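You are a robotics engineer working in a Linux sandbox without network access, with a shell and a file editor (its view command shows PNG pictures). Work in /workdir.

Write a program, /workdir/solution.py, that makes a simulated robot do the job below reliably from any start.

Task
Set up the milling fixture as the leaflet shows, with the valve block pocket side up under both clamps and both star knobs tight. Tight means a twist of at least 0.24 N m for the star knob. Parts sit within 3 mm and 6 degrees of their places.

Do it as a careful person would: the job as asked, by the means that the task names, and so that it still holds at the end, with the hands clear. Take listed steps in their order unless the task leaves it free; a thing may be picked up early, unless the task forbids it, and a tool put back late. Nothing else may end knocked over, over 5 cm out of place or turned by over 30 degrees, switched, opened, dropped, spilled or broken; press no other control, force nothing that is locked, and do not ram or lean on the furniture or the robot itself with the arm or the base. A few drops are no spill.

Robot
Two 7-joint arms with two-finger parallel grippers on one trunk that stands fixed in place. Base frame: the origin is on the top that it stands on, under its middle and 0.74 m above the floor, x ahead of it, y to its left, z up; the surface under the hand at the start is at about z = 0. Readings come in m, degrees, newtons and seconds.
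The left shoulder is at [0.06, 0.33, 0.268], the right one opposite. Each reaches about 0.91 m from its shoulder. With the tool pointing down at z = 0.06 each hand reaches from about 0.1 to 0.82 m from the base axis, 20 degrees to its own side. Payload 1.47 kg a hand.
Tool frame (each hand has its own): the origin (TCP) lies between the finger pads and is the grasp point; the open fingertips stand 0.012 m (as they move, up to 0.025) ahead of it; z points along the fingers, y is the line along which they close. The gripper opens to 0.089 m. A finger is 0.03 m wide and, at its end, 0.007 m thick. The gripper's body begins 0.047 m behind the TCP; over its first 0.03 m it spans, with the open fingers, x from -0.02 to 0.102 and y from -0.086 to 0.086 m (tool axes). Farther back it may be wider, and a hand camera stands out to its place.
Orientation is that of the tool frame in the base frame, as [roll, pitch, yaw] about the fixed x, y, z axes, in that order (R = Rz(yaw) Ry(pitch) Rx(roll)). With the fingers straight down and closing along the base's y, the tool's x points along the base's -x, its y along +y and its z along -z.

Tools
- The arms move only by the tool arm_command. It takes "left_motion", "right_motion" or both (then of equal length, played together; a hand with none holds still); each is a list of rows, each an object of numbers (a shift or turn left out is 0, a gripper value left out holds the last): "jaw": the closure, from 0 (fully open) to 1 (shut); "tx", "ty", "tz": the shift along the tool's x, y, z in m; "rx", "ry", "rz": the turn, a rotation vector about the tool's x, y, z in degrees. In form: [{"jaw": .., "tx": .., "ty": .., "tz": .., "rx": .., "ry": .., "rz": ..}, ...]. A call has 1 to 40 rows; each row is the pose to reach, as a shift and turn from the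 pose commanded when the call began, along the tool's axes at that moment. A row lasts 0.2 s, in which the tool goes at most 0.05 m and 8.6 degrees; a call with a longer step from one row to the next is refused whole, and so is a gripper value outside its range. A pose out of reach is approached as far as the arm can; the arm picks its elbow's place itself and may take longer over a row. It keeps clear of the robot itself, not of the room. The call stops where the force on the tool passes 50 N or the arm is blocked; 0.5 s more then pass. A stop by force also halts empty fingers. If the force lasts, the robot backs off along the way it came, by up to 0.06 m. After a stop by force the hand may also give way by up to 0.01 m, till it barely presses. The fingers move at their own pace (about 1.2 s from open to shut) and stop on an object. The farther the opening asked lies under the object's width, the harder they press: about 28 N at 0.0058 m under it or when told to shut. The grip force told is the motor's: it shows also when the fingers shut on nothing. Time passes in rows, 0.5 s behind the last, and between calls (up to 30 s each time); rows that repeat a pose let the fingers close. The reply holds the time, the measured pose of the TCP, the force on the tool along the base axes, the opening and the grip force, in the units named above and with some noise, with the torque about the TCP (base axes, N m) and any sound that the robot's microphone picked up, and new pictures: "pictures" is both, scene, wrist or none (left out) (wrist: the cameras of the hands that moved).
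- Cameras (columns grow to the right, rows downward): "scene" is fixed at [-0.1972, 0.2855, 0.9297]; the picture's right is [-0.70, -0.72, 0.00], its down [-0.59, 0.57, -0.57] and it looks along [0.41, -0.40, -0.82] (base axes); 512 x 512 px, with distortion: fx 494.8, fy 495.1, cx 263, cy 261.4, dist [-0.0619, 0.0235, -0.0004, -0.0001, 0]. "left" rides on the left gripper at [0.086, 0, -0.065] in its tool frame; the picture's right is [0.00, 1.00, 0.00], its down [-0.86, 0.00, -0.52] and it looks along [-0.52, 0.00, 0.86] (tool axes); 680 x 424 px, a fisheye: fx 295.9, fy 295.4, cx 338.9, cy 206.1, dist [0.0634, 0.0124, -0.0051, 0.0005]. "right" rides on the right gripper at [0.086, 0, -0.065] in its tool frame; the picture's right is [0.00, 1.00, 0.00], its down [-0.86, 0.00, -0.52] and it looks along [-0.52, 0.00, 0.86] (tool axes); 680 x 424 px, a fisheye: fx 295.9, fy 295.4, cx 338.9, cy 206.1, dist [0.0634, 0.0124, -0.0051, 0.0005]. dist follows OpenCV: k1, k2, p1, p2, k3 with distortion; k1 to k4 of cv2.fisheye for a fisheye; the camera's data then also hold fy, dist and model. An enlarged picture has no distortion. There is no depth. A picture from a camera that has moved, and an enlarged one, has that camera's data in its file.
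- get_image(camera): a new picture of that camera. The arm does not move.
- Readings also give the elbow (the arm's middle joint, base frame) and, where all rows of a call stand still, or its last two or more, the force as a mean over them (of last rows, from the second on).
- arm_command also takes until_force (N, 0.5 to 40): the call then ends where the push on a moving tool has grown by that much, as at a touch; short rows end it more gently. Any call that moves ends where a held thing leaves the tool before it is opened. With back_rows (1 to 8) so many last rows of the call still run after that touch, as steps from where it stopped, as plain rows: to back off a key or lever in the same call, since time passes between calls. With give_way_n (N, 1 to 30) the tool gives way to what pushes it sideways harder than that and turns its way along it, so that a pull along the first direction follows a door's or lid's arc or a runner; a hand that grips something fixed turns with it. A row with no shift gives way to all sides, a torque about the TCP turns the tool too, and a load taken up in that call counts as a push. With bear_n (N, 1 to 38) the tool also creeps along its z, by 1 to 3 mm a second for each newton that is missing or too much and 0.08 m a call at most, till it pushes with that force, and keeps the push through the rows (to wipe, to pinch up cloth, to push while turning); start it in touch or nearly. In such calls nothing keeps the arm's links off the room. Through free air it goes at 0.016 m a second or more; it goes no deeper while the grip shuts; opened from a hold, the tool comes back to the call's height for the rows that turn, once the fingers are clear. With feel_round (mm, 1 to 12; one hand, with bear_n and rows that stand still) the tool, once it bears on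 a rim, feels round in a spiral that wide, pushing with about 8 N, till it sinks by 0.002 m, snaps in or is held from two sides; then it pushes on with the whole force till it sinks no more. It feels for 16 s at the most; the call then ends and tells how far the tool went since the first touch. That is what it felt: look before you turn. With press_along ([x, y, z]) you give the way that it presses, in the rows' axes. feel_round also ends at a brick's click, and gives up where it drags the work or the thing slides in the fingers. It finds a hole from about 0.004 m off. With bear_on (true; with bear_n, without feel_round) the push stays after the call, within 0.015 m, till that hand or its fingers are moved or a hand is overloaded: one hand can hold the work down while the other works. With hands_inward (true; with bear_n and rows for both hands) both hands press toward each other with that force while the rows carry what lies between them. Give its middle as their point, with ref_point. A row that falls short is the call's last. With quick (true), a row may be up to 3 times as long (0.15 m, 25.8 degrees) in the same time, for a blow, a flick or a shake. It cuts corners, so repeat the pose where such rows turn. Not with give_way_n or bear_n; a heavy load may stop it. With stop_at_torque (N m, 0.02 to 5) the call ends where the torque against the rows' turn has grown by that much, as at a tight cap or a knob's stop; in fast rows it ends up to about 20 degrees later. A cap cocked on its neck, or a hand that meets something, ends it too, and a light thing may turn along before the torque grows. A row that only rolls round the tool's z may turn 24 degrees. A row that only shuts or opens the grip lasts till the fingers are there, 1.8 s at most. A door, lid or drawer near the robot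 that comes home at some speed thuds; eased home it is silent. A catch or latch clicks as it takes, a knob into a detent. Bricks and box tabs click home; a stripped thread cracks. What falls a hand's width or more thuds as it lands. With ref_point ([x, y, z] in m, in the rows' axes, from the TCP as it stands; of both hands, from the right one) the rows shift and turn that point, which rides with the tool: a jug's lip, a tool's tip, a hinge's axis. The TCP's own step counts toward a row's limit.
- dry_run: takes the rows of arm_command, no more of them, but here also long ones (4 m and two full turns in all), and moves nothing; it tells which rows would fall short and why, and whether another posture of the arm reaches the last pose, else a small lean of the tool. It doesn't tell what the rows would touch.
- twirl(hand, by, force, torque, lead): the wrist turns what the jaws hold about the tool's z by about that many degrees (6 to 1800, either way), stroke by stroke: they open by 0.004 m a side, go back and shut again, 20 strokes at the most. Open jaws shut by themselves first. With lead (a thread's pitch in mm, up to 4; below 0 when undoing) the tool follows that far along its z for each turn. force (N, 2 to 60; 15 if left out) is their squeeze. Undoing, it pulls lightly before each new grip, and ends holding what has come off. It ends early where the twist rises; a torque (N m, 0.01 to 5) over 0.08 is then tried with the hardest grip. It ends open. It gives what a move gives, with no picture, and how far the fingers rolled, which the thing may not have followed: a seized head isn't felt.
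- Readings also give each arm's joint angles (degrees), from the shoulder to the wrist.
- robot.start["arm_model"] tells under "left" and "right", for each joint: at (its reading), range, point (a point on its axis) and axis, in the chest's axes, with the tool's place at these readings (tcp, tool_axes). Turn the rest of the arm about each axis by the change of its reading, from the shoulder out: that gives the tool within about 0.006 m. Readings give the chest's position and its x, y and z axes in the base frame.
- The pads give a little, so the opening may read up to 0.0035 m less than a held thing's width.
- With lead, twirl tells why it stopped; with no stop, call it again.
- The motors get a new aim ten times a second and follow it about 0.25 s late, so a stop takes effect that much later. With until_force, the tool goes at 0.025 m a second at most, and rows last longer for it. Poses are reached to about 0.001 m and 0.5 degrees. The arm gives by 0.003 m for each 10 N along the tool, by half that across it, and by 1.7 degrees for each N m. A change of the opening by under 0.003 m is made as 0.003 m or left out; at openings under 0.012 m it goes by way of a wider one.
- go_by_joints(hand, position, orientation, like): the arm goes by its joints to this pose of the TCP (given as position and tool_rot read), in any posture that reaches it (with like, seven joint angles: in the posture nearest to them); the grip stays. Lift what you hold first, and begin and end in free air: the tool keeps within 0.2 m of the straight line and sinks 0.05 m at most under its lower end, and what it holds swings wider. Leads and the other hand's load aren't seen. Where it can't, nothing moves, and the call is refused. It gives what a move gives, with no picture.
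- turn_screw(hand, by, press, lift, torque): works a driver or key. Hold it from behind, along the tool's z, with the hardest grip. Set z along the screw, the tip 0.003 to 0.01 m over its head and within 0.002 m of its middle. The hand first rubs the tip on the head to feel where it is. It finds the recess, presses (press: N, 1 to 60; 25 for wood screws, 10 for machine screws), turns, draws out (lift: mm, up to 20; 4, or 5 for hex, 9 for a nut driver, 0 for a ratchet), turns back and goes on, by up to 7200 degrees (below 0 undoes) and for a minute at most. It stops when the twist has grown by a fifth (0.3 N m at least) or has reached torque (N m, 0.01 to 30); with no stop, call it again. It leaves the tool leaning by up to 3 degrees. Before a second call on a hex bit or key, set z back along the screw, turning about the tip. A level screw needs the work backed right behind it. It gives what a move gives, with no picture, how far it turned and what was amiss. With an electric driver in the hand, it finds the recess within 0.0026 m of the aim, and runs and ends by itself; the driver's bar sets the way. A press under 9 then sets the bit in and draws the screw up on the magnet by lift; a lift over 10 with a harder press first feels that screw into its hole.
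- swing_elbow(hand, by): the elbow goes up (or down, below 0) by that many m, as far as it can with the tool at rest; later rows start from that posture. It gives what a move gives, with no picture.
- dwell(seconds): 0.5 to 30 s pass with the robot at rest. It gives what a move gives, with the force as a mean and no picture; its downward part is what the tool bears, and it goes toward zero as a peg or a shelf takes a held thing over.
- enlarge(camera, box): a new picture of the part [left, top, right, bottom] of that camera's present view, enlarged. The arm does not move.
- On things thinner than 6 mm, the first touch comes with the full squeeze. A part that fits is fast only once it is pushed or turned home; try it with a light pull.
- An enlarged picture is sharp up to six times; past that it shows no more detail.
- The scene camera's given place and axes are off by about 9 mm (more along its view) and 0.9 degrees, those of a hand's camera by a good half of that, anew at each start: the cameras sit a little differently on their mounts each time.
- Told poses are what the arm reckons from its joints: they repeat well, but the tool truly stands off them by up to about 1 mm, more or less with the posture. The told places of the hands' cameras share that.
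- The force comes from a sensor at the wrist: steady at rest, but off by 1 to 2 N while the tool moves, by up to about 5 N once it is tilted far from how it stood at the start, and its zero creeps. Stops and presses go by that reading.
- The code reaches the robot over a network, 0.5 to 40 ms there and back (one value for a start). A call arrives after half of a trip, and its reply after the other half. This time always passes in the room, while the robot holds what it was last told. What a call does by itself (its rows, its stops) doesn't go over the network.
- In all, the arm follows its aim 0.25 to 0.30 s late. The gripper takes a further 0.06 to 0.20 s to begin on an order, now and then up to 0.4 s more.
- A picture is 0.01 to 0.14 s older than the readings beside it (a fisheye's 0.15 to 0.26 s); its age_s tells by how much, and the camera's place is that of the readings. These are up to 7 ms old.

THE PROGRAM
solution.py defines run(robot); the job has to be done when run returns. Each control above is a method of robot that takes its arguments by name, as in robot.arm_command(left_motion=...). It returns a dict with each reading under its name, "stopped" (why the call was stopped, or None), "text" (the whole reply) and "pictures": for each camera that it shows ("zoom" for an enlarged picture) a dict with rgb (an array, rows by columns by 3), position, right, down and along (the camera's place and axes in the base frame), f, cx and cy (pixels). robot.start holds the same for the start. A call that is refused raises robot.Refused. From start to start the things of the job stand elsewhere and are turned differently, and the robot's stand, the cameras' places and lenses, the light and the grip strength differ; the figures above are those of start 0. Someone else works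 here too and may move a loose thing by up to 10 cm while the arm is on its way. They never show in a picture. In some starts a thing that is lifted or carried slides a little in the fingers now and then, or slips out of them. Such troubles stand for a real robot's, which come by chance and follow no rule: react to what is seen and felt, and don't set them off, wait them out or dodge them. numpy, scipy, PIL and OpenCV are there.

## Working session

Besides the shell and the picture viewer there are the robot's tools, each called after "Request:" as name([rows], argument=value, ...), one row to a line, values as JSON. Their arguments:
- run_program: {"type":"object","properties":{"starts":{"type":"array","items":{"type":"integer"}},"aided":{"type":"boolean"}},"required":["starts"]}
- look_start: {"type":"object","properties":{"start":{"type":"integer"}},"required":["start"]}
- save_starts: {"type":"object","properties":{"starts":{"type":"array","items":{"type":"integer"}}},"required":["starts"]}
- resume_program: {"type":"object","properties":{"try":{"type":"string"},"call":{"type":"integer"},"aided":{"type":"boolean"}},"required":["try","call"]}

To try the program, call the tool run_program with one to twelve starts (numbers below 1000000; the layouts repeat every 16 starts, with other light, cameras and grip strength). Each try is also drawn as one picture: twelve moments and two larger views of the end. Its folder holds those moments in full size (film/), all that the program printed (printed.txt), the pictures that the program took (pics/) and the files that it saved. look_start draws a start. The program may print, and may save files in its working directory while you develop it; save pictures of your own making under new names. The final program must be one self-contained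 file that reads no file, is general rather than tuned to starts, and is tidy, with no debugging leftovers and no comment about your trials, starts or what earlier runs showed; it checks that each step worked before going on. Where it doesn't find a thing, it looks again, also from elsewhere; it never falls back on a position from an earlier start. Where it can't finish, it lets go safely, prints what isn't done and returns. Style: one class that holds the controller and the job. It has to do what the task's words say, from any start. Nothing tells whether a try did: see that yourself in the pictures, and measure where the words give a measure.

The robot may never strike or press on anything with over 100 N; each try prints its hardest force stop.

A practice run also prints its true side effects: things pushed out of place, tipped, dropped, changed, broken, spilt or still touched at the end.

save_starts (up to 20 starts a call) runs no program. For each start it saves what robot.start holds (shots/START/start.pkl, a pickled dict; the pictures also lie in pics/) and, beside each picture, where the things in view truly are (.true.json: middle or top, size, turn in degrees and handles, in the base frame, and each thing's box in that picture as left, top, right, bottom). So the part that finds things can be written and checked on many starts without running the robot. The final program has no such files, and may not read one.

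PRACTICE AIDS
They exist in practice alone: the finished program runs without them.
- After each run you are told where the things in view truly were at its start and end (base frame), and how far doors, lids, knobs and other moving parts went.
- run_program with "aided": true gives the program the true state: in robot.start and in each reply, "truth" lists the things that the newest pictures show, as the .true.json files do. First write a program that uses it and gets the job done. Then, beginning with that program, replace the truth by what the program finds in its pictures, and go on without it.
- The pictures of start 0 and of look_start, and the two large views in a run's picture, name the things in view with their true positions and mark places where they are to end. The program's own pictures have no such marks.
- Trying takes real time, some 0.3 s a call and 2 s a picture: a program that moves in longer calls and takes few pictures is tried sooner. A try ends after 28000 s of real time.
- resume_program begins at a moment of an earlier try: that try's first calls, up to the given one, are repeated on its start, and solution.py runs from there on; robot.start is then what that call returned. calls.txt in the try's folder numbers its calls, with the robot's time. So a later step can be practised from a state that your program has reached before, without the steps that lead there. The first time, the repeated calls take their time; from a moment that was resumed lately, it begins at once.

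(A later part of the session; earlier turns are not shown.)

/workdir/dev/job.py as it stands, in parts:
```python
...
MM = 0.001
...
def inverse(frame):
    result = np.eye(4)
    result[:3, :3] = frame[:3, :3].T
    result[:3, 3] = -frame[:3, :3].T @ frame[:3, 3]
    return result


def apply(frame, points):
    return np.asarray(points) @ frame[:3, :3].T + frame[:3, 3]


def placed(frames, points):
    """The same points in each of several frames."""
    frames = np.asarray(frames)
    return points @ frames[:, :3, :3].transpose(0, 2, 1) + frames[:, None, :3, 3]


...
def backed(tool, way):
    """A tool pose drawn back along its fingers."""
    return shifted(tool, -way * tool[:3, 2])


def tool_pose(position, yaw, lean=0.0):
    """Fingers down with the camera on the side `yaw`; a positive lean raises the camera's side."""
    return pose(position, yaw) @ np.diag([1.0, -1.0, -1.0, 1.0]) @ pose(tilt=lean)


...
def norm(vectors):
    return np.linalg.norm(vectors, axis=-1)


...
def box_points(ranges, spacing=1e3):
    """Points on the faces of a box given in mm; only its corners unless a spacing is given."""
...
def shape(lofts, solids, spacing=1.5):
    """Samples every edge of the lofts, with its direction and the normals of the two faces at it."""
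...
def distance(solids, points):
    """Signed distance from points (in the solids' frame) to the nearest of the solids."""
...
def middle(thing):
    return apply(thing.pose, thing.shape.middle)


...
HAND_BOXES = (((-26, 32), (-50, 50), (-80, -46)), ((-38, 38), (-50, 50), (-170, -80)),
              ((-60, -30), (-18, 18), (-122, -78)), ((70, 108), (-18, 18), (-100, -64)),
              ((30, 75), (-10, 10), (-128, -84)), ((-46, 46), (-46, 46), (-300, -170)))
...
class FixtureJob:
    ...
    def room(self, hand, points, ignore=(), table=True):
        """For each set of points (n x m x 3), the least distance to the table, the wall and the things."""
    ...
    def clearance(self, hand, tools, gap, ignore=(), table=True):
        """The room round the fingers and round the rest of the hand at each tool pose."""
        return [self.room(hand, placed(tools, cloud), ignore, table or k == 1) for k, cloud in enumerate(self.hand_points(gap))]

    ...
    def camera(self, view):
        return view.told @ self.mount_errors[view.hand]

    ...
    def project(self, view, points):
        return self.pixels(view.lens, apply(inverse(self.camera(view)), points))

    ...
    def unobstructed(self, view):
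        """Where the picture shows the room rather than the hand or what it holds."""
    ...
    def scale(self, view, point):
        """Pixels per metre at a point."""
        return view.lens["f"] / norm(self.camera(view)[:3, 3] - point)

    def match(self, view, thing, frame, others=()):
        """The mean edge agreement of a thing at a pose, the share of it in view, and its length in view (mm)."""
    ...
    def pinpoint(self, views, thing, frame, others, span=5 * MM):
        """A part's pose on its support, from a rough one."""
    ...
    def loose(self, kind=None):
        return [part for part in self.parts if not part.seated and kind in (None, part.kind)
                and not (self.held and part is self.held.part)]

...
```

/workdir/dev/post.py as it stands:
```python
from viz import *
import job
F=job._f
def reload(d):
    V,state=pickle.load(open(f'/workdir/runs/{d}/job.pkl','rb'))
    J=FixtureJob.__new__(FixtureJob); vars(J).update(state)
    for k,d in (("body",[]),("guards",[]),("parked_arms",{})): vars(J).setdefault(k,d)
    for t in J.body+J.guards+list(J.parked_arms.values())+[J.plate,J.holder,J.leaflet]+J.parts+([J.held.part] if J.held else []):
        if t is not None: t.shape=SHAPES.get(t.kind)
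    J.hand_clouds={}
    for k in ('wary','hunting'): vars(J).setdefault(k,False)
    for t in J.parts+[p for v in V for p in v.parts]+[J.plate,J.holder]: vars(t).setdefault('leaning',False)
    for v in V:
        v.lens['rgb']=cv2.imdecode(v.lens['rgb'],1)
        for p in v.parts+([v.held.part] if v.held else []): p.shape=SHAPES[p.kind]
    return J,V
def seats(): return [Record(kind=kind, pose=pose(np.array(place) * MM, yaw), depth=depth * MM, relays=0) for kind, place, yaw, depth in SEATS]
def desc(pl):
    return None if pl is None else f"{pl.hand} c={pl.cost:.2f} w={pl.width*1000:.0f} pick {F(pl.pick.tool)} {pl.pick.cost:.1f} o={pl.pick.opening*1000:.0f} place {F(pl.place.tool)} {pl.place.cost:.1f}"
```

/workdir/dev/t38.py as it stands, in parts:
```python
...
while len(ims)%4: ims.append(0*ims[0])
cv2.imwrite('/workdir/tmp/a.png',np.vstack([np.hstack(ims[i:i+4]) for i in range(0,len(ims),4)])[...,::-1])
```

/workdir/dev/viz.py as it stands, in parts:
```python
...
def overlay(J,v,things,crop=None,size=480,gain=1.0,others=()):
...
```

View /workdir/runs/032_start46/film.png

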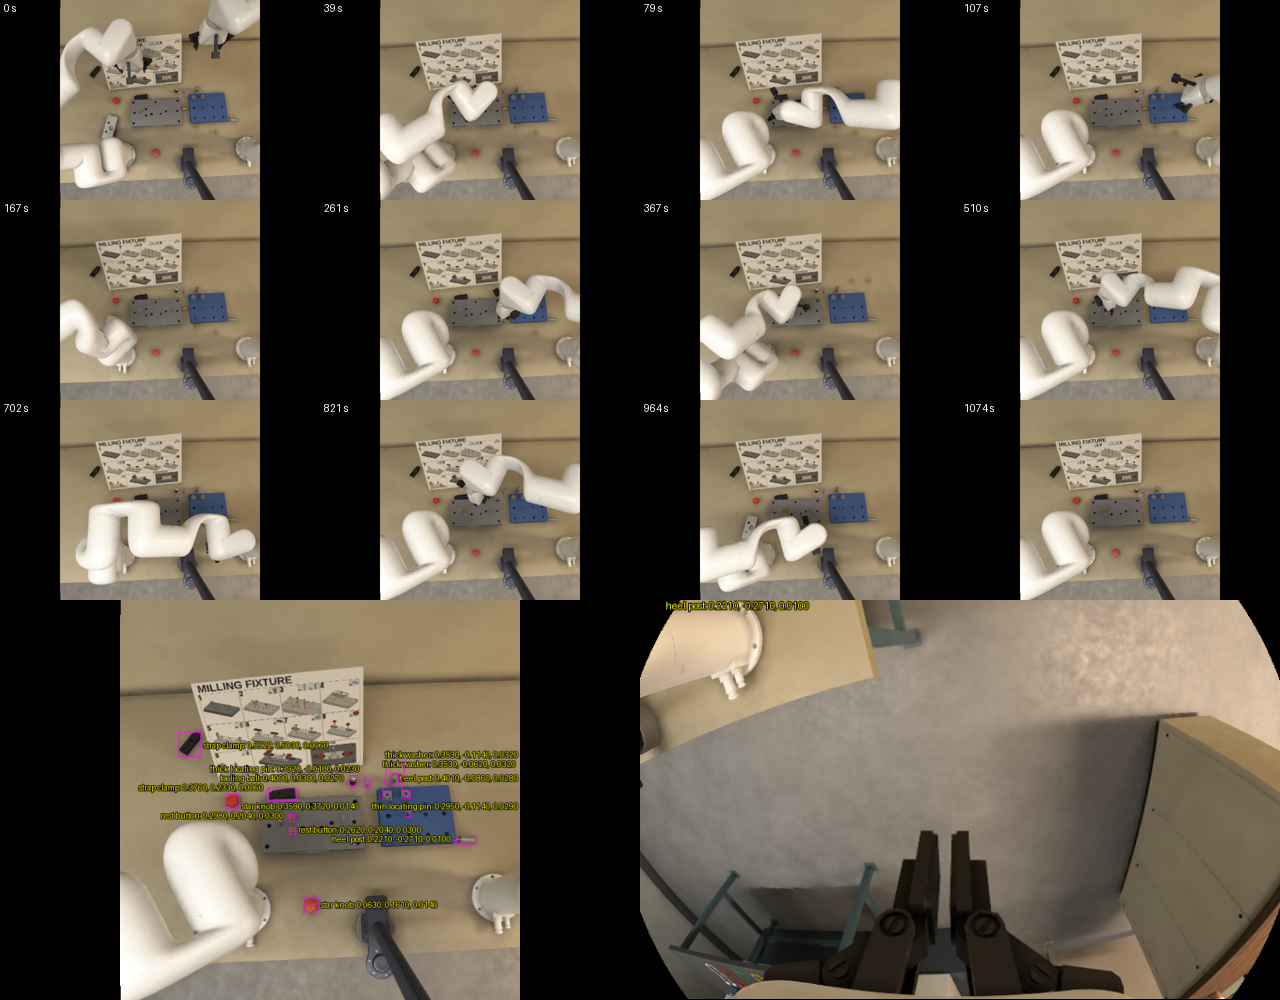

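```bash
cd /workdir && grep -n "SLIPPED" runs/032_start76/log.txt; awk 'NR>=740 && NR<=945' runs/032_start76/log.txt | grep -v "guess" | cut -c1-230 | tail -90
```

```text
429:  SLIPPED 557.6 [ 0.4205 -0.261   0.1225]
464:  SLIPPED 594.5 [ 0.3918 -0.2765  0.1172]
499:  SLIPPED 629.7 [ 0.3942 -0.2536  0.1239]
581:  SLIPPED 775.9 [ 0.308  -0.0265  0.1081]
      [snap 36 ]
tile [ 0.28   -0.1514  0.    ] 1 {'post'}
      [view 139 ] 386 MB
  blob [ 0.3639 -0.0158  0.025 ] 387 True False None
  blob [ 0.2783 -0.1516  0.025 ] 93 True False None
  blob [ 0.3491 -0.0369  0.025 ] 21 True False None
inspect [ 0.2783 -0.1516  0.025 ]
      [view 140 ] 386 MB
inspect [ 0.3639 -0.0158  0.025 ]
      [view 141 ] 386 MB
tile [ 0.18   -0.1914  0.    ] 0.3781 {'post'}
      [view 142 ] 386 MB
tile [ 0.36   -0.3114  0.    ] 0.2737 {'post'}
      [view 143 ] 386 MB
  blob [ 0.3194 -0.1452  0.025 ] 83 False False None
  blob [ 0.2726 -0.1422  0.025 ] 20 True False None
inspect [ 0.3194 -0.1452  0.025 ]
      [view 144 ] 386 MB
  blob [ 0.318  -0.1363  0.025 ] 139 True True None
  blob [ 0.2625 -0.1515  0.025 ] 29 True False None
tile [ 0.36   -0.0114  0.    ] 0.2257 {'post'}
      [view 145 ] 386 MB
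  blob [ 0.3661 -0.0169  0.025 ] 175 True False None
  blob [ 0.3255 -0.0409  0.025 ] 62 True False None
  blob [ 0.3457 -0.018   0.025 ] 27 True False None
  blob [ 0.3345 -0.0476  0.025 ] 22 True False None
inspect [ 0.3255 -0.0409  0.025 ]
      [view 146 ] 386 MB
  blob [ 0.3663 -0.0185  0.025 ] 100 True False None
  blob [ 0.3195 -0.0467  0.025 ] 45 True True (thin pin, 0, [ 0.345  -0.0345  0.034 ], 0.5563, 1.022, False)
tile [0.16   0.0286 0.    ] 0.1797 {'post'}
      [view 147 ] 386 MB
tile [0.28   0.3286 0.    ] 0.1559 {'post'}
      [view 148 ] 386 MB
tile [0.52   0.2486 0.    ] 0.1312 {'post'}
      [view 149 ] 386 MB
tile [ 0.16   -0.5114  0.    ] 0.1136 {'post'}
      [view 150 ] 386 MB
  blob [ 0.1248 -0.3122  0.025 ] 36 False False None
inspect [ 0.1248 -0.3122  0.025 ]
      [view 151 ] 386 MB
tile [ 0.44   -0.6514  0.    ] 0.09023 {'post'}
      [view 152 ] 386 MB
tile [ 0.16   -0.6914  0.    ] 0.06627 {'post'}
      [view 153 ] 386 MB
tile [ 0.08   -0.1514  0.    ] 0.05198 {'post'}
      [view 154 ] 386 MB
  blob [0.0703 0.0159 0.025 ] 562 False False None
inspect [0.0703 0.0159 0.025 ]
      [view 155 ] 386 MB
  blob [ 0.0387 -0.0894  0.025 ] 616 False False None
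inspect [ 0.0387 -0.0894  0.025 ]
    NO ROUTE right <[ 87.1  73.7 187.7] yaw 75.3 lean -9.9> <[  63.3 -105.3  195. ] yaw -30.0 lean 0.0>
    FREE right <[ 87.1  73.7 187.7] yaw 75.3 lean -9.9> <[180.7 -43.5 247.7] yaw 75.3 lean 0.0>
      [view 156 ] 386 MB
  blob [0.0397 0.0454 0.025 ] 51 False False None
inspect [0.0397 0.0454 0.025 ]
      [view 157 ] 386 MB
  blob [ 0.0146 -0.0648  0.025 ] 145 True False None
inspect [ 0.0146 -0.0648  0.025 ]
      [view 158 ] 386 MB
inspect [ 0.0387 -0.0894  0.025 ]
      [view 159 ] 386 MB
inspect [ 0.0146 -0.0648  0.025 ]
      [view 160 ] 386 MB
inspect [ 0.1248 -0.3122  0.025 ]
      [view 161 ] 386 MB
inspect [0.0703 0.0159 0.025 ]
      [view 162 ] 386 MB
inspect [ 0.2783 -0.1516  0.025 ]
      [view 163 ] 386 MB
inspect [0.0397 0.0454 0.025 ]
      [view 164 ] 386 MB
  blob [ 0.0622 -0.0321  0.025 ] 1990 False False None
inspect [ 0.0622 -0.0321  0.025 ]
      [view 165 ] 386 MB
inspect [ 0.0622 -0.0321  0.025 ]
      [view 166 ] 386 MB
  blob [0.0531 0.0565 0.025 ] 63 False False None
inspect [ 0.318  -0.1363  0.025 ]
    NOT THERE left <[  78.4 -100.8  411. ] yaw -92.5 lean -8.8> <[ 302.4 -161.5  194. ] yaw -120.0 lean 0.0> (70.6, 1.5, 17.2, 83.6, -0.1, 103.8, -4.9) 
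    NOT THERE left <[  78.7 -100.7  410.8] yaw -92.5 lean -8.9> <[ 302.4 -161.5  194. ] yaw -120.0 lean 0.0> (70.6, 1.5, 17.2, 83.6, -0.2, 103.9, -4.9) 
    NOT THERE left <[  78.7 -100.7  410.8] yaw -92.5 lean -8.9> <[ 302.4 -161.5  194. ] yaw -120.0 lean 0.0> (70.6, 1.5, 17.2, 83.6, -0.2, 103.9, -4.9) 
    NOT THERE left <[  78.7 -100.7  410.8] yaw -92.5 lean -8.9> <[ 309.4 -164.7  194. ] yaw -105.0 lean 0.0> (70.6, 1.5, 17.2, 83.6, -0.2, 103.9, -4.9) 
    NOT THERE left <[  78.7 -100.7  410.8] yaw -92.5 lean -8.9> <[ 309.4 -164.7  194. ] yaw -105.0 lean 0.0> (70.6, 1.5, 17.2, 83.6, -0.2, 103.9, -4.9) 
    NOT THERE left <[  78.7 -100.7  410.8] yaw -92.5 lean -8.9> <[ 309.4 -164.7  194. ] yaw -105.0 lean 0.0> (70.6, 1.5, 17.2, 83.6, -0.2, 103.9, -4.9) 
    NOT THERE left <[  78.7 -100.7  410.8] yaw -92.5 lean -8.9> <[ 296.4 -156.6  194. ] yaw -135.0 lean 0.0> (70.6, 1.5, 17.2, 83.6, -0.2, 103.9, -4.9) 
    NOT THERE left <[  78.7 -100.7  410.8] yaw -92.5 lean -8.9> <[ 296.4 -156.6  194. ] yaw -135.0 lean 0.0> (70.6, 1.5, 17.2, 83.6, -0.2, 103.9, -4.9) 
    NOT THERE left <[  78.7 -100.7  410.8] yaw -92.5 lean -8.9> <[ 296.4 -156.6  194. ] yaw -135.0 lean 0.0> (70.6, 1.5, 17.2, 83.6, -0.2, 103.9, -4.9) 
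    NOT THERE left <[  78.7 -100.7  410.8] yaw -92.5 lean -8.9> <[ 291.8 -150.4  194. ] yaw -150.0 lean 0.0> (70.6, 1.5, 17.2, 83.6, -0.2, 103.9, -4.9) 
```

```bash
cd /workdir && awk 'NR>=581 && NR<=745' runs/032_start76/log.txt | cut -c1-200 | head -130; tail -12 runs/032_start76/log.txt | cut -c1-250
```

```text
  SLIPPED 775.9 [ 0.308  -0.0265  0.1081]
tile [ 0.3    -0.0114  0.    ] 1 {'post'}
      [view 78 ] 386 MB
  blob [ 0.3653 -0.023   0.025 ] 322 True False None
  blob [ 0.3301 -0.042   0.025 ] 41 True False None
  blob [ 0.2812 -0.1694  0.025 ] 40 True False None
inspect [ 0.3301 -0.042   0.025 ]
      [view 79 ] 386 MB
  blob [ 0.3654 -0.0058  0.025 ] 177 True False None
  blob [ 0.319  -0.1172  0.025 ] 50 False False None
      guess washer [-1. -0. -0.] [ 0.3361 -0.0481  0.042 ] {score=0.3673 share=1 length=79.7} 0.8173 0.7209
      guess washer [-1. -0. -0.] [ 0.3358 -0.0332  0.042 ] {score=0.2678 share=0.9918 length=145.6} 1 0.7688
      guess washer [ 0. -0.  1.] [ 0.3422 -0.0322  0.033 ] {score=0.2875 share=1 length=199.6} 0 0.2744
      guess post [-1.    0.    0.04] [ 0.3528 -0.0302  0.0422] {score=0.3399 share=1 length=177.7} 0.4101 0.5062
      guess post [-0.94 -0.05  0.32] [ 0.3268 -0.02    0.0439] {score=0.2168 share=0.7143 length=140.1} 0.4935 0.2887
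      guess post [-0.29  0.08 -0.96] [ 0.345  -0.0452  0.0544] {score=0.1909 share=1 length=220.9} 1 0.5167
      guess post [-0.79 -0.07 -0.6 ] [ 0.3495 -0.0341  0.0453] {score=0.3325 share=1 length=210} 0.6554 0.5549
  blob [ 0.3217 -0.0296  0.025 ] 32 True True None
  blob [ 0.3618 -0.0166  0.025 ] 20 True False None
inspect [ 0.3653 -0.023   0.025 ]
      [view 80 ] 386 MB
      guess washer [-1. -0. -0.] [ 0.3602 -0.0069  0.012 ] {score=0.3324 share=0.914 length=131.9} 0.8008 0.5898
      guess washer [-1.  0.  0.] [ 0.3567 -0.0037  0.012 ] {score=0.2899 share=0.845 length=125.4} 0.9691 0.5901
      guess thick pin [0. 0. 1.] [ 0.3695 -0.0176  0.023 ] {score=0.2549 share=1 length=106.6} 0.6804 0.4949
      guess post [-1.    0.08  0.  ] [ 0.3533 -0.0314  0.0434] {score=0.4073 share=1 length=173.8} 0.804 0.7319
      guess post [-1.    0.01  0.01] [ 0.3558 -0.0335  0.0439] {score=0.2585 share=1 length=176.7} 0.9543 0.6375
      guess post [-1.    0.02 -0.03] [ 0.3533 -0.0308  0.044 ] {score=0.4108 share=1 length=176.1} 0.9982 0.8336
  blob [ 0.365  -0.0067  0.025 ] 140 True True None
  blob [ 0.32   -0.0305  0.025 ] 74 True False None
inspect [ 0.319  -0.1172  0.025 ]
      [view 81 ] 386 MB
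  blob [ 0.3603 -0.0034  0.025 ] 237 True False None
  blob [ 0.3196 -0.159   0.025 ] 360 True False None
  blob [ 0.2695 -0.1458  0.025 ] 43 True False None
inspect [ 0.3196 -0.159   0.025 ]
      [view 82 ] 386 MB
inspect [ 0.2812 -0.1694  0.025 ]
      [view 83 ] 386 MB
tile [0.22   0.0286 0.    ] 0.3655 {'post'}
      [view 84 ] 386 MB
  blob [ 0.3663 -0.0222  0.025 ] 424 True False None
  blob [ 0.3316 -0.0416  0.025 ] 22 True False None
tile [ 0.34   -0.2114  0.    ] 0.2776 {'post'}
      [view 85 ] 386 MB
  blob [ 0.3618 -0.0081  0.025 ] 244 False False None
  blob [ 0.3202 -0.1586  0.025 ] 368 False False None
  blob [ 0.3431 -0.0134  0.025 ] 15 False False None
  blob [ 0.349  -0.0355  0.025 ] 28 True False None
  blob [ 0.2805 -0.1352  0.025 ] 23 False False None
tile [0.5    0.0886 0.    ] 0.2188 {'post'}
      [view 86 ] 386 MB
  blob [ 0.3428 -0.0181  0.025 ] 38 True False None
  blob [ 0.5743 -0.0289  0.025 ] 100 True False None
  blob [ 0.3473 -0.0226  0.025 ] 63 False False None
inspect [ 0.5743 -0.0289  0.025 ]
      [view 87 ] 386 MB
      guess thin pin [-1. -0.  0.] [ 0.5868 -0.0367  0.004 ] {score=0.2853 share=1 length=93.56} 0.982 0.7183
      guess ball [-1. -0.  0.] [ 0.5765 -0.0563  0.009 ] {score=0.2968 share=1 length=220.3} 0.5774 0.5324
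      guess ball [-1. -0.  0.] [ 0.5729 -0.0582  0.009 ] {score=0.2713 share=1 length=237.2} 0.4139 0.3738
      guess washer [-1. -0.  0.] [ 0.5904 -0.0331  0.012 ] {score=0.2201 share=1 length=104.4} 0.6957 0.501
      guess thick pin [-1. -0.  0.] [ 0.5812 -0.0383  0.006 ] {score=0.2499 share=1 length=115.8} 0.9512 0.664
  blob [ 0.5768 -0.0304  0.025 ] 146 True True None
tile [0.26   0.1886 0.    ] 0.179 {'post'}
      [view 88 ] 386 MB
tile [0.46   0.3886 0.    ] 0.1472 {'post'}
      [view 89 ] 386 MB
tile [ 0.36   -0.5514  0.    ] 0.1283 {'post'}
      [view 90 ] 386 MB
tile [ 0.14   -0.6514  0.    ] 0.1022 {'post'}
      [view 91 ] 386 MB
tile [ 0.12   -0.3714  0.    ] 0.08232 {'post'}
      [view 92 ] 386 MB
tile [ 0.14   -0.0514  0.    ] 0.06797 {'post'}
      [view 93 ] 386 MB
  blob [0.05  0.031 0.025] 51 True False None
inspect [0.05  0.031 0.025]
      [view 94 ] 386 MB
tile [0.14   0.3686 0.    ] 0.05763 {'post'}
      [view 95 ] 386 MB
inspect [ 0.2805 -0.1352  0.025 ]
      [view 96 ] 386 MB
  blob [ 0.3275 -0.0392  0.025 ] 82 True False None
inspect [0.05  0.031 0.025]
      [view 97 ] 386 MB
inspect [ 0.365  -0.0067  0.025 ]
      [view 98 ] 386 MB
      guess washer [-1.  0.  0.] [ 0.3667 -0.0265  0.012 ] {score=0.3434 share=1 length=106.3} 1 0.6364
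      guess post [-0.94  0.05 -0.33] [ 0.3631 -0.05    0.0271] {score=0.3789 share=0.5701 length=103} 0.5533 0.5816
      guess post [-0.93  0.06 -0.36] [ 0.36   -0.0507  0.0231] {score=0.3887 share=0.475 length=84.75} 0.8256 0.654
      guess post [-0.87 -0.01 -0.5 ] [ 0.3619 -0.0492  0.0293] {score=0.4105 share=0.5261 length=89.8} 0.5559 0.5814
      guess post [-0.6  -0.05  0.8 ] [ 0.3637 -0.0451  0.0287] {score=0.2111 share=0.5663 length=120.1} 0.6791 0.3846
      guess post [-0.84 -0.   -0.54] [ 0.3629 -0.0485  0.0214] {score=0.2254 share=0.6657 length=114.7} 0.9871 0.4968
      guess post [-0.25 -0.04 -0.97] [ 0.3664 -0.041   0.0327] {score=0.185 share=0.744 length=157.5} 0.764 0.3902
      guess post [-0.96  0.03  0.29] [ 0.3619 -0.0446  0.0248] {score=0.2948 share=0.6209 length=118} 0.706 0.5369
  blob [ 0.3666 -0.0225  0.025 ] 61 True True None
inspect [ 0.3217 -0.0296  0.025 ]
      [view 99 ] 386 MB
  blob [ 0.3677 -0.022   0.025 ] 190 True False None
      guess thin pin [-1.  0. -0.] [ 0.3443 -0.0358  0.034 ] {score=0.4709 share=1 length=93.87} 0.7039 0.8079
      guess thin pin [-1. -0.  0.] [ 0.3467 -0.0364  0.034 ] {score=0.5069 share=1 length=93.33} 0.8347 0.8847
      guess thick pin [-1.  0.  0.] [ 0.3449 -0.0369  0.036 ] {score=0.4755 share=1 length=114.5} 0.6861 0.7926
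      guess thick pin [-1. -0.  0.] [ 0.3464 -0.0457  0.036 ] {score=0.3321 share=1 length=112} 0.4453 0.4564
      guess washer [-1. -0. -0.] [ 0.3405 -0.0319  0.042 ] {score=0.357 share=0.953 length=107.2} 0.3769 0.5582
      guess washer [-1. -0. -0.] [ 0.3413 -0.0329  0.042 ] {score=0.3876 share=0.9527 length=110.4} 0.3038 0.5595
      guess post [-1. -0.  0.] [ 0.3453 -0.0608  0.04  ] {score=0.2158 share=1 length=209.1} 0.1302 0.2102
      guess post [-1.    0.    0.03] [ 0.3526 -0.0416  0.0426] {score=0.2305 share=0.8881 length=153.9} 0.7432 0.4744
      guess post [-0.76 -0.    0.65] [ 0.3478 -0.0372  0.0494] {score=0.1894 share=1 length=212.9} 0.9114 0.4852
      guess post [-0.79 -0.05  0.62] [ 0.3514 -0.0502  0.0537] {score=0.2169 share=0.7231 length=151.9} 0.3329 0.2622
      guess post [-0.81  0.02 -0.59] [ 0.3526 -0.0384  0.0568] {score=0.1682 share=0.9156 length=192.5} 0.4929 0.2671
      guess post [-0.99  0.11  0.09] [ 0.3507 -0.0277  0.0429] {score=0.3149 share=1 length=197.9} 0.9096 0.8754
  blob [ 0.3229 -0.0487  0.025 ] 53 True True (thin pin, 0, [ 0.3467 -0.0364  0.034 ], 0.5069, 0.8847, False)
inspect [ 0.319  -0.1172  0.025 ]
      [view 100 ] 386 MB
  blob [ 0.3668 -0.017   0.025 ] 278 False False None
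  blob [ 0.3248 -0.0395  0.025 ] 100 True False None
  blob [ 0.3452 -0.017   0.025 ] 33 True False None
      guess thin pin [-1.  0.  0.] [ 0.3259 -0.1335  0.034 ] {score=0.333 share=1 length=93.63} 0.4122 0.5057
      guess thin pin [-1.  0.  0.] [ 0.3238 -0.1352  0.034 ] {score=0.348 share=1 length=92.79} 0.3471 0.5934
      guess thick pin [-1. -0. -0.] [ 0.3125 -0.1101  0.036 ] {score=0.2997 share=1 length=114.7} 0 0.3682
      guess thick pin [-1.  0. -0.] [ 0.3125 -0.1085  0.036 ] {score=0.3084 share=1 length=115.5} 0 0.3544
      guess post [-1. -0. -0.] [ 0.3362 -0.1294  0.04  ] {score=0.2354 share=1 length=194.5} 0.5059 0.5591
      guess ball [-1. -0.  0.] [ 0.3255 -0.1252  0.039 ] {score=0.2395 share=1 length=224.6} 0.8953 0.6594
      guess post [-1.  0.  0.] [ 0.3405 -0.1291  0.04  ] {score=0.2624 share=1 length=189.1} 0.5093 0.5612
      guess washer [-1. -0. -0.] [ 0.3205 -0.1067  0.042 ] {score=0.2572 share=1 length=106.6} 0.4459 0.4315
      guess ball [-1.  0.  0.] [ 0.3345 -0.1219  0.039 ] {score=0.2248 share=1 length=229.4} 0.2416 0.2671
      guess washer [-1. -0. -0.] [ 0.316  -0.1132  0.042 ] {score=0.273 share=1 length=133.8} 0.3159 0.404
  blob [ 0.3203 -0.128   0.025 ] 113 True True None
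  blob [ 0.3357 -0.0474  0.025 ] 27 True False None
inspect [ 0.2805 -0.1352  0.025 ]
      [view 101 ] 386 MB
      [snap 40 ]
    feel_to [-10.4215  -5.6063  10.2585] stopped in row 4 (left hand): the force on the tool changed  (-0.6, 0.7, -0.9)
1747 post <[374.2 -12.7  40.7] yaw 155.2 z [-0.858 -0.514  0.012]> (left, direct, 8.083, <[331.  -38.5  65.5] yaw 30.9 lean 49.3>, 0.032, <[13.9  0.  54.3] yaw 0.0 lean -40.0>)
      [view 199 ] 386 MB
  hover <[374.2 -12.6  40.6] yaw 158.2 z [-0.858 -0.514  0.013]> [ 0.0029  0.049  -0.0482] {score=0.6529 share=1 length=200.1}
      [snap 41 ]
    feel_to [-10.4419  -6.9694  10.1864] stopped in row 4 (left hand): the force on the tool changed  (-0.6, 0.7, -0.5)
1757 post <[374.2 -12.6  40.6] yaw 158.2 z [-0.858 -0.514  0.013]> (left, direct, 8.074, <[331.1 -38.4  65.5] yaw 30.9 lean 49.2>, 0.032, <[13.9  0.  54.3] yaw 0.0 lean -40.0>)
      [view 200 ] 386 MB
  hover <[374.2 -12.5  40.6] yaw 159.5 z [-0.858 -0.514  0.014]> [0.0791 0.1249 0.0033] {score=0.6518 share=1 length=199.9}
      [snap 42 ]
    feel_to [-10.1635  -6.5732  10.0601] stopped in row 4 (left hand): the force on the tool changed  (-0.6, 0.9, -0.7)
```

```bash
cd /workdir/dev && cat > t39.py <<'E'
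from post import *
J,V=reload('032_start76')
p=np.array([0.351,-0.025,0.040])
print(apply(inverse(J.plate.pose),p), F(J.plate.pose))
ims=[]
for k,v in enumerate(V):
    if k<76: continue
    px=J.project(v,p)
    H,W=v.lens['rgb'].shape[:2]
    if 10<px[0]<W-10 and 10<px[1]<H-10 and apply(inverse(J.camera(v)),p)[2]>0 and J.unobstructed(v)[int(px[1]),int(px[0])]:
        im=overlay(J,v,[],(p,0.05),400,1.2)
        cv2.putText(im,str(k),(5,20),0,0.7,(255,0,0),2)
        print(k,px,J.scale(v,p))
        ims.append(im)
ims=ims[:8]
while len(ims)%4: ims.append(0*ims[0])
cv2.imwrite('/workdir/tmp/a.png',np.vstack([np.hstack(ims[i:i+4]) for i in range(0,len(ims),4)])[...,::-1])
E
python3 t39.py
```

```text
[ 0.1266 -0.0714  0.0402] <[ 279.3 -151.4   -0.2] yaw 89.9 z [ 0. -0.  1.]>
78 [262.0844 265.162 ] 1952.6352896701633
79 [178.3723 469.8363] 5863.916072783093
80 [411.4664 476.2127] 5844.2685064371535
81 [115.9044 615.3252] 2858.2899301551506
84 [156.0659 143.8179] 1907.6907628986708
85 [146.8852 666.8899] 1743.0470817745095
98 [318.1462 553.8348] 5678.8140578452085
99 [481.7598 334.9963] 6104.753556050727
100 [261.4745  78.2073] 3745.5105408033246
103 [623.8    295.7795] 1882.9446915612004
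105 [243.1645 418.4072] 5931.308865698357
108 [344.3036 513.2181] 1912.2749463073721
109 [365.0322 249.2424] 6218.118050939195
125 [389.6355 502.0717] 5764.140801984586
126 [148.5939 503.2755] 5717.476250474456
137 [666.6672 638.7619] 7125.62998226973
139 [181.2453 110.5161] 1900.2117532938198
141 [338.4652 515.7993] 5765.868148202925
145 [346.6515 406.0503] 1969.3914231460842
146 [375.687  270.1571] 6257.063890741719
173 [114.8029 458.8657] 3198.2305493096774
174 [278.5261 410.1305] 5954.866752553634
175 [323.9342 277.164 ] 6225.564872804976
180 [550.3026 546.8104] 1840.6221225656118
192 [361.8513 372.1273] 11862.24489366336
193 [338.0911 402.86  ] 1967.7469509678567
194 [347.235  579.8591] 5585.517604906642
195 [351.5299 372.175 ] 6031.328095089886
196 [312.1009 313.6649] 8948.685277800721
197 [311.2926 309.0711] 8969.723043665394
198 [308.5878 309.9563] 9009.037894612302
199 [308.3464 309.333 ] 8955.640695550748
200 [309.153  309.5998] 9019.753005507459
```

View /workdir/tmp/a.png

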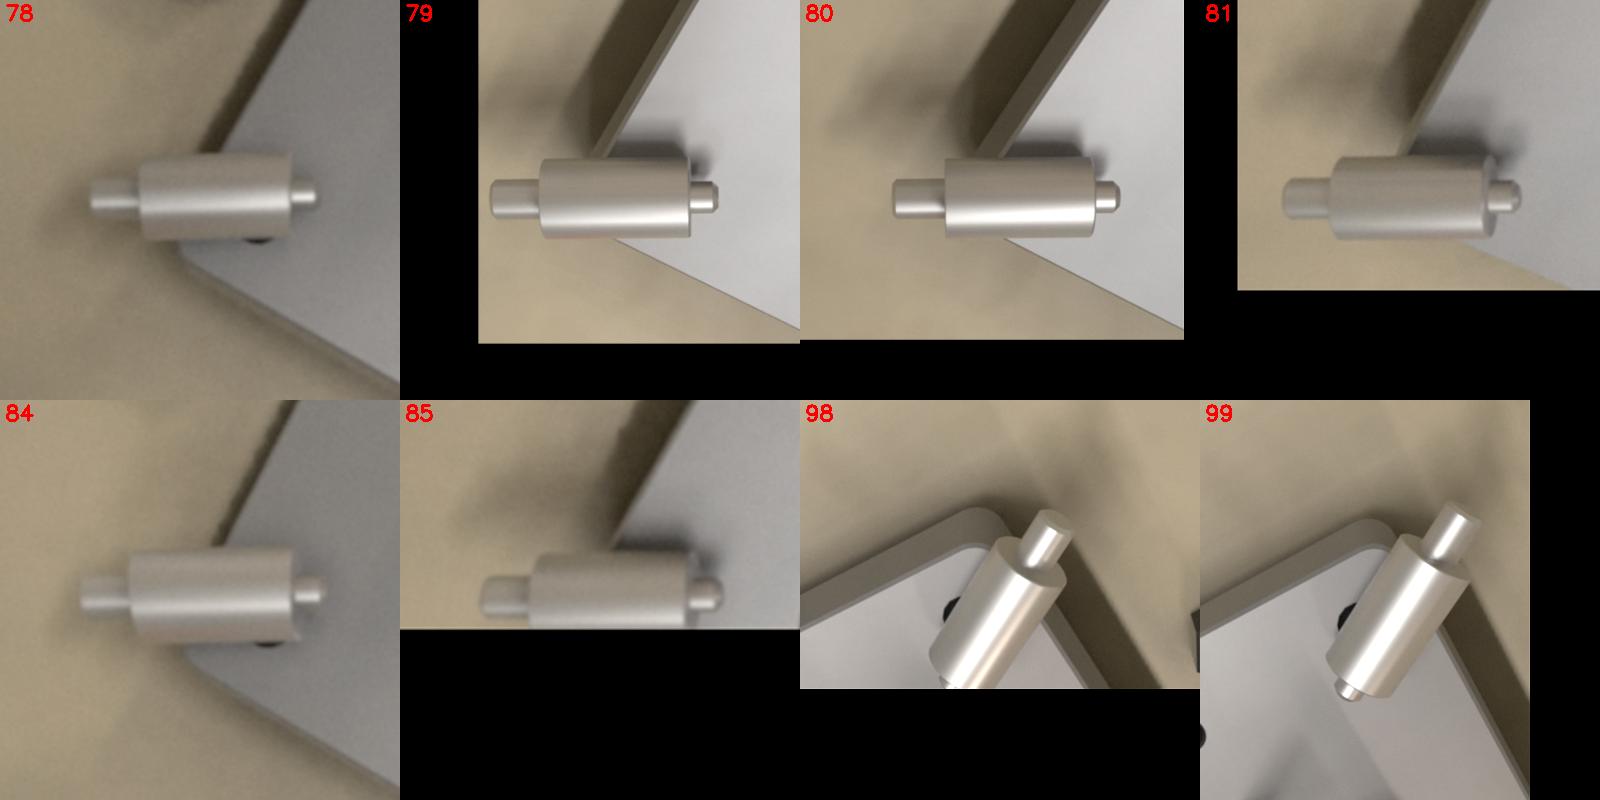

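```bash
cd /workdir/dev && cat > t40.py <<'E'
from post import *
import os
J,V=reload('032_start76')
post=[p for p in J.loose('post')]
for p in J.parts: print(p.kind,F(p.pose),p.seated,p.leaning)
post=min(post,key=lambda p:norm(middle(p)-(0.351,-0.025,0.04)))
tool=tool_pose(np.array([331.,-38.5,65.5])*MM,30.9,49.3)
for back in (0,0.008,0.016):
  t=backed(tool,back)
  fine=np.concatenate([box_points(b,3) for b in HAND_BOXES[:3]])
  print(back,J.clearance('left',[t],0.032,[post]),J.room('left',placed([t],fine),[post]), [ (o.kind, round(1000*distance(o.shape.solids,apply(inverse(o.pose)@t,fine)).min(),1)) for o in [J.plate]+J.parts if norm(middle(o)-t[:3,3])<0.2])
for k in (78,79,80,81,98,99):
    v=V[k]; J.parts=v.parts
    print(k,J.match(v,post,post.pose,[J.plate]), J.match(v,post,J.pinpoint([v],post,post.pose,[J.plate]),[J.plate]))
ims=[overlay(J,V[k],[post],(middle(post),0.04),500,1.2) for k in (79,80,99)]
cv2.imwrite('/workdir/tmp/a.png',np.hstack(ims)[...,::-1])
E
python3 t40.py; grep -n "post <" ../runs/032_start76/log.txt | cut -c1-220
```

```text
clamp <[416.9 -99.1  -0. ] yaw 156.6 z [ 0. -0.  1.]> False False
knob <[309.   89.2  -0. ] yaw 1.0 z [0. 0. 1.]> False False
clamp <[126.   11.9  -0. ] yaw -140.4 z [-0. -0.  1.]> False False
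washer <[ 354.2 -347.5   29. ] yaw -94.8 z [-0. -0.  1.]> False False
washer <[ 349.8 -399.4   29. ] yaw -94.8 z [ 0. -0.  1.]> False False
thin pin <[ 266.8 -178.    15.8] yaw 29.9 z [ 0. -0.  1.]> True False
button <[261.4 -98.6  16.8] yaw 59.9 z [ 0. -0.  1.]> True False
button <[296.8 -97.2  16.8] yaw -40.1 z [ 0. -0.  1.]> True False
thick pin <[ 266.8 -127.    15.8] yaw -40.1 z [ 0. -0.  1.]> True False
button <[ 279.4 -205.7   16.7] yaw 59.9 z [ 0. -0.  1.]> True False
ball <[ 346.  -562.4   -0. ] yaw -0.0 z [ 0. -0.  1.]> False False
knob <[589.8  73.4  -0. ] yaw 20.9 z [-0.  0.  1.]> False False
block <[ 279.8 -151.4   41.8] yaw 89.9 z [ 0. -0.  1.]> True False
post <[ 405.5 -313.6   10. ] yaw 9.5 z [ 0.998 -0.06   0.   ]> False False
post <[374.2 -12.5  40.6] yaw 159.5 z [-0.858 -0.514  0.014]> False True
0 [array([0.0067]), array([0.0051])] [-0.0025] [('plate', np.float64(-2.5)), ('clamp', np.float64(94.2)), ('knob', np.float64(112.8)), ('thin pin', np.float64(56.9)), ('button', np.float64(29.1)), ('button', np.float64(34.0)), ('thick pin', np.float64(21.1)), ('button', np.float64(86.5)), ('block', np.float64(5.1)), ('post', np.float64(55.0))]
0.008 [array([0.0118]), array([0.0045])] [-0.0024] [('plate', np.float64(-2.4)), ('clamp', np.float64(102.0)), ('knob', np.float64(119.6)), ('thin pin', np.float64(56.9)), ('button', np.float64(34.8)), ('button', np.float64(39.2)), ('thick pin', np.float64(24.0)), ('button', np.float64(86.9)), ('block', np.float64(10.4)), ('post', np.float64(63.0))]
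0.016 [array([0.015]), array([0.0057])] [-0.0017] [('plate', np.float64(-1.7)), ('clamp', np.float64(109.9)), ('knob', np.float64(126.6)), ('thin pin', np.float64(57.0)), ('button', np.float64(41.3)), ('button', np.float64(44.4)), ('thick pin', np.float64(28.6)), ('button', np.float64(88.0)), ('block', np.float64(16.8)), ('post', np.float64(71.0))]
78 namespace(score=np.float64(0.43560825709999945), share=np.float64(1.0), length=np.float64(181.99804990245735)) namespace(score=np.float64(0.461490735043871), share=np.float64(1.0), length=np.float64(181.07201758066677))
79 namespace(score=np.float64(0.6270535597502078), share=np.float64(1.0), length=np.float64(182.75378315107977)) namespace(score=np.float64(0.6633622710437493), share=np.float64(1.0), length=np.float64(184.2492181565417))
80 namespace(score=np.float64(0.6635922638969604), share=np.float64(1.0), length=np.float64(172.19918014517742)) namespace(score=np.float64(0.6916528779448711), share=np.float64(1.0), length=np.float64(173.48218259665214))
81 namespace(score=np.float64(0.5441336941826576), share=np.float64(1.0), length=np.float64(202.3796408006778)) namespace(score=np.float64(0.5799560856749557), share=np.float64(1.0), length=np.float64(202.74557536927685))
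98 namespace(score=np.float64(0.6594588243854669), share=np.float64(0.7381829885182357), length=np.float64(157.48203351844316)) namespace(score=np.float64(0.6813556592417864), share=np.float64(0.7483264454937119), length=np.float64(159.5097315194625))
99 namespace(score=np.float64(0.6381473183467348), share=np.float64(1.0), length=np.float64(201.90397893402823)) namespace(score=np.float64(0.6663085437913903), share=np.float64(1.0), length=np.float64(203.13342671477287))
286:found post <[ 296.  -307.7   10. ] yaw 9.0 z [ 0.998 -0.056  0.   ]> 1.157
294:found post <[ 378.  -530.3   10. ] yaw -27.2 z [ 0.827 -0.563  0.   ]> 1.027
295:  AHEAD post <[ 296.  -307.7   10. ] yaw 9.0 z [ 0.998 -0.056  0.   ]> None None
418:500.3 post <[ 296.  -307.7   10. ] yaw 9.0 z [ 0.998 -0.056  0.   ]> None
419:500.3 post <[ 378.  -530.3   10. ] yaw -27.2 z [ 0.827 -0.563  0.   ]> (right, direct, 5.861, <[ 415.8 -556.1   31.1] yaw -34.3 lean -35.0>, 0.032, <[-25.4   0.   43.5] yaw 0.0 lean 55.0>)
455:564 post <[ 366.5 -263.3   10.1] yaw 153.7 lean -90.0> (right, direct, 7.296, <[ 400.8 -280.3   30.2] yaw -26.3 lean -20.0>, 0.032, <[-29.1   0.   32.1] yaw 0.0 lean 70.0>)
490:600.5 post <[ 368.8 -241.7   10.1] yaw 154.2 lean -90.0> (right, RELAY, 6.355, <[ 391.9 -252.8   31.7] yaw -25.8 lean -25.0>, 0.032, <[-14.1   0.   30.4] yaw 0.0 lean 65.0>)
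527:636.1 post <[ 401.8 -192.1   10. ] yaw -122.3 z [-0.653 -0.757  0.   ]> (left, RELAY, 7.639, <[ 385.  -211.5   31.6] yaw -130.8 lean -25.0>, 0.0288, <[-14.1   0.   30.4] yaw 0.0 lean 65.0>)
555:675.9 post <[ 405.1 -193.6   10. ] yaw -156.6 z [-0.714 -0.701  0.   ]> (left, RELAY, 9.966, <[ 384.  -214.3   30.5] yaw -135.5 lean -25.0>, 0.02802, <[-18.1   0.   31.1] yaw 0.0 lean 65.0>)
570:721.5 post <[ 296.  -307.7   10. ] yaw 9.0 z [ 0.998 -0.056  0.   ]> None
571:721.5 post <[520.  148.6   0. ] yaw 60.0 z [0. 0. 1.]> (left, direct, 1.241, <[520.  148.6  42.7] yaw -20.0 lean 0.0>, 0.032, <[ 0.   0.  42.7] yaw 0.0 lean 0.0>)
714:929.9 post <[ 303.2 -169.8  116. ] yaw -47.2 lean -23.7> (right, RELAY, 3.793, <[ 281.4 -149.7  100.8] yaw 137.1 lean -36.2>, 0.032, <[-32.8   0.    5.3] yaw 180.0 z [0.866 0.    0.5  ]>)
995:1442 post <[ 296.  -307.7   10. ] yaw 9.0 z [ 0.998 -0.056  0.   ]> None
1123:1667 post <[374.4 -12.8  40.7] yaw -65.9 z [-0.858 -0.513  0.002]> (left, direct, 6.508, <[339.6 -33.7  61.5] yaw -149.1 lean -24.9>, 0.0304, <[-28.1   0.   36. ] yaw 0.0 lean 65.0>)
1150:1702 post <[374.3 -12.1  40.9] yaw 151.3 z [-0.858 -0.514  0.011]> (left, direct, 8.085, <[331.1 -37.9  65.7] yaw 30.9 lean 49.4>, 0.032, <[13.9  0.  54.3] yaw 0.0 lean -40.0>)
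1155:1727 post <[374.2 -12.6  40.6] yaw 156.2 z [-0.858 -0.514  0.014]> (left, direct, 8.07, <[331.1 -38.4  65.5] yaw 30.9 lean 49.2>, 0.032, <[13.9  0.  54.3] yaw 0.0 lean -40.0>)
1160:1737 post <[374.3 -12.6  40.5] yaw 157.9 z [-0.858 -0.514  0.014]> (left, direct, 8.066, <[331.2 -38.4  65.5] yaw 30.9 lean 49.2>, 0.032, <[13.9  0.  54.3] yaw 0.0 lean -40.0>)
1165:1747 post <[374.2 -12.7  40.7] yaw 155.2 z [-0.858 -0.514  0.012]> (left, direct, 8.083, <[331.  -38.5  65.5] yaw 30.9 lean 49.3>, 0.032, <[13.9  0.  54.3] yaw 0.0 lean -40.0>)
1170:1757 post <[374.2 -12.6  40.6] yaw 158.2 z [-0.858 -0.514  0.013]> (left, direct, 8.074, <[331.1 -38.4  65.5] yaw 30.9 lean 49.2>, 0.032, <[13.9  0.  54.3] yaw 0.0 lean -40.0>)
```

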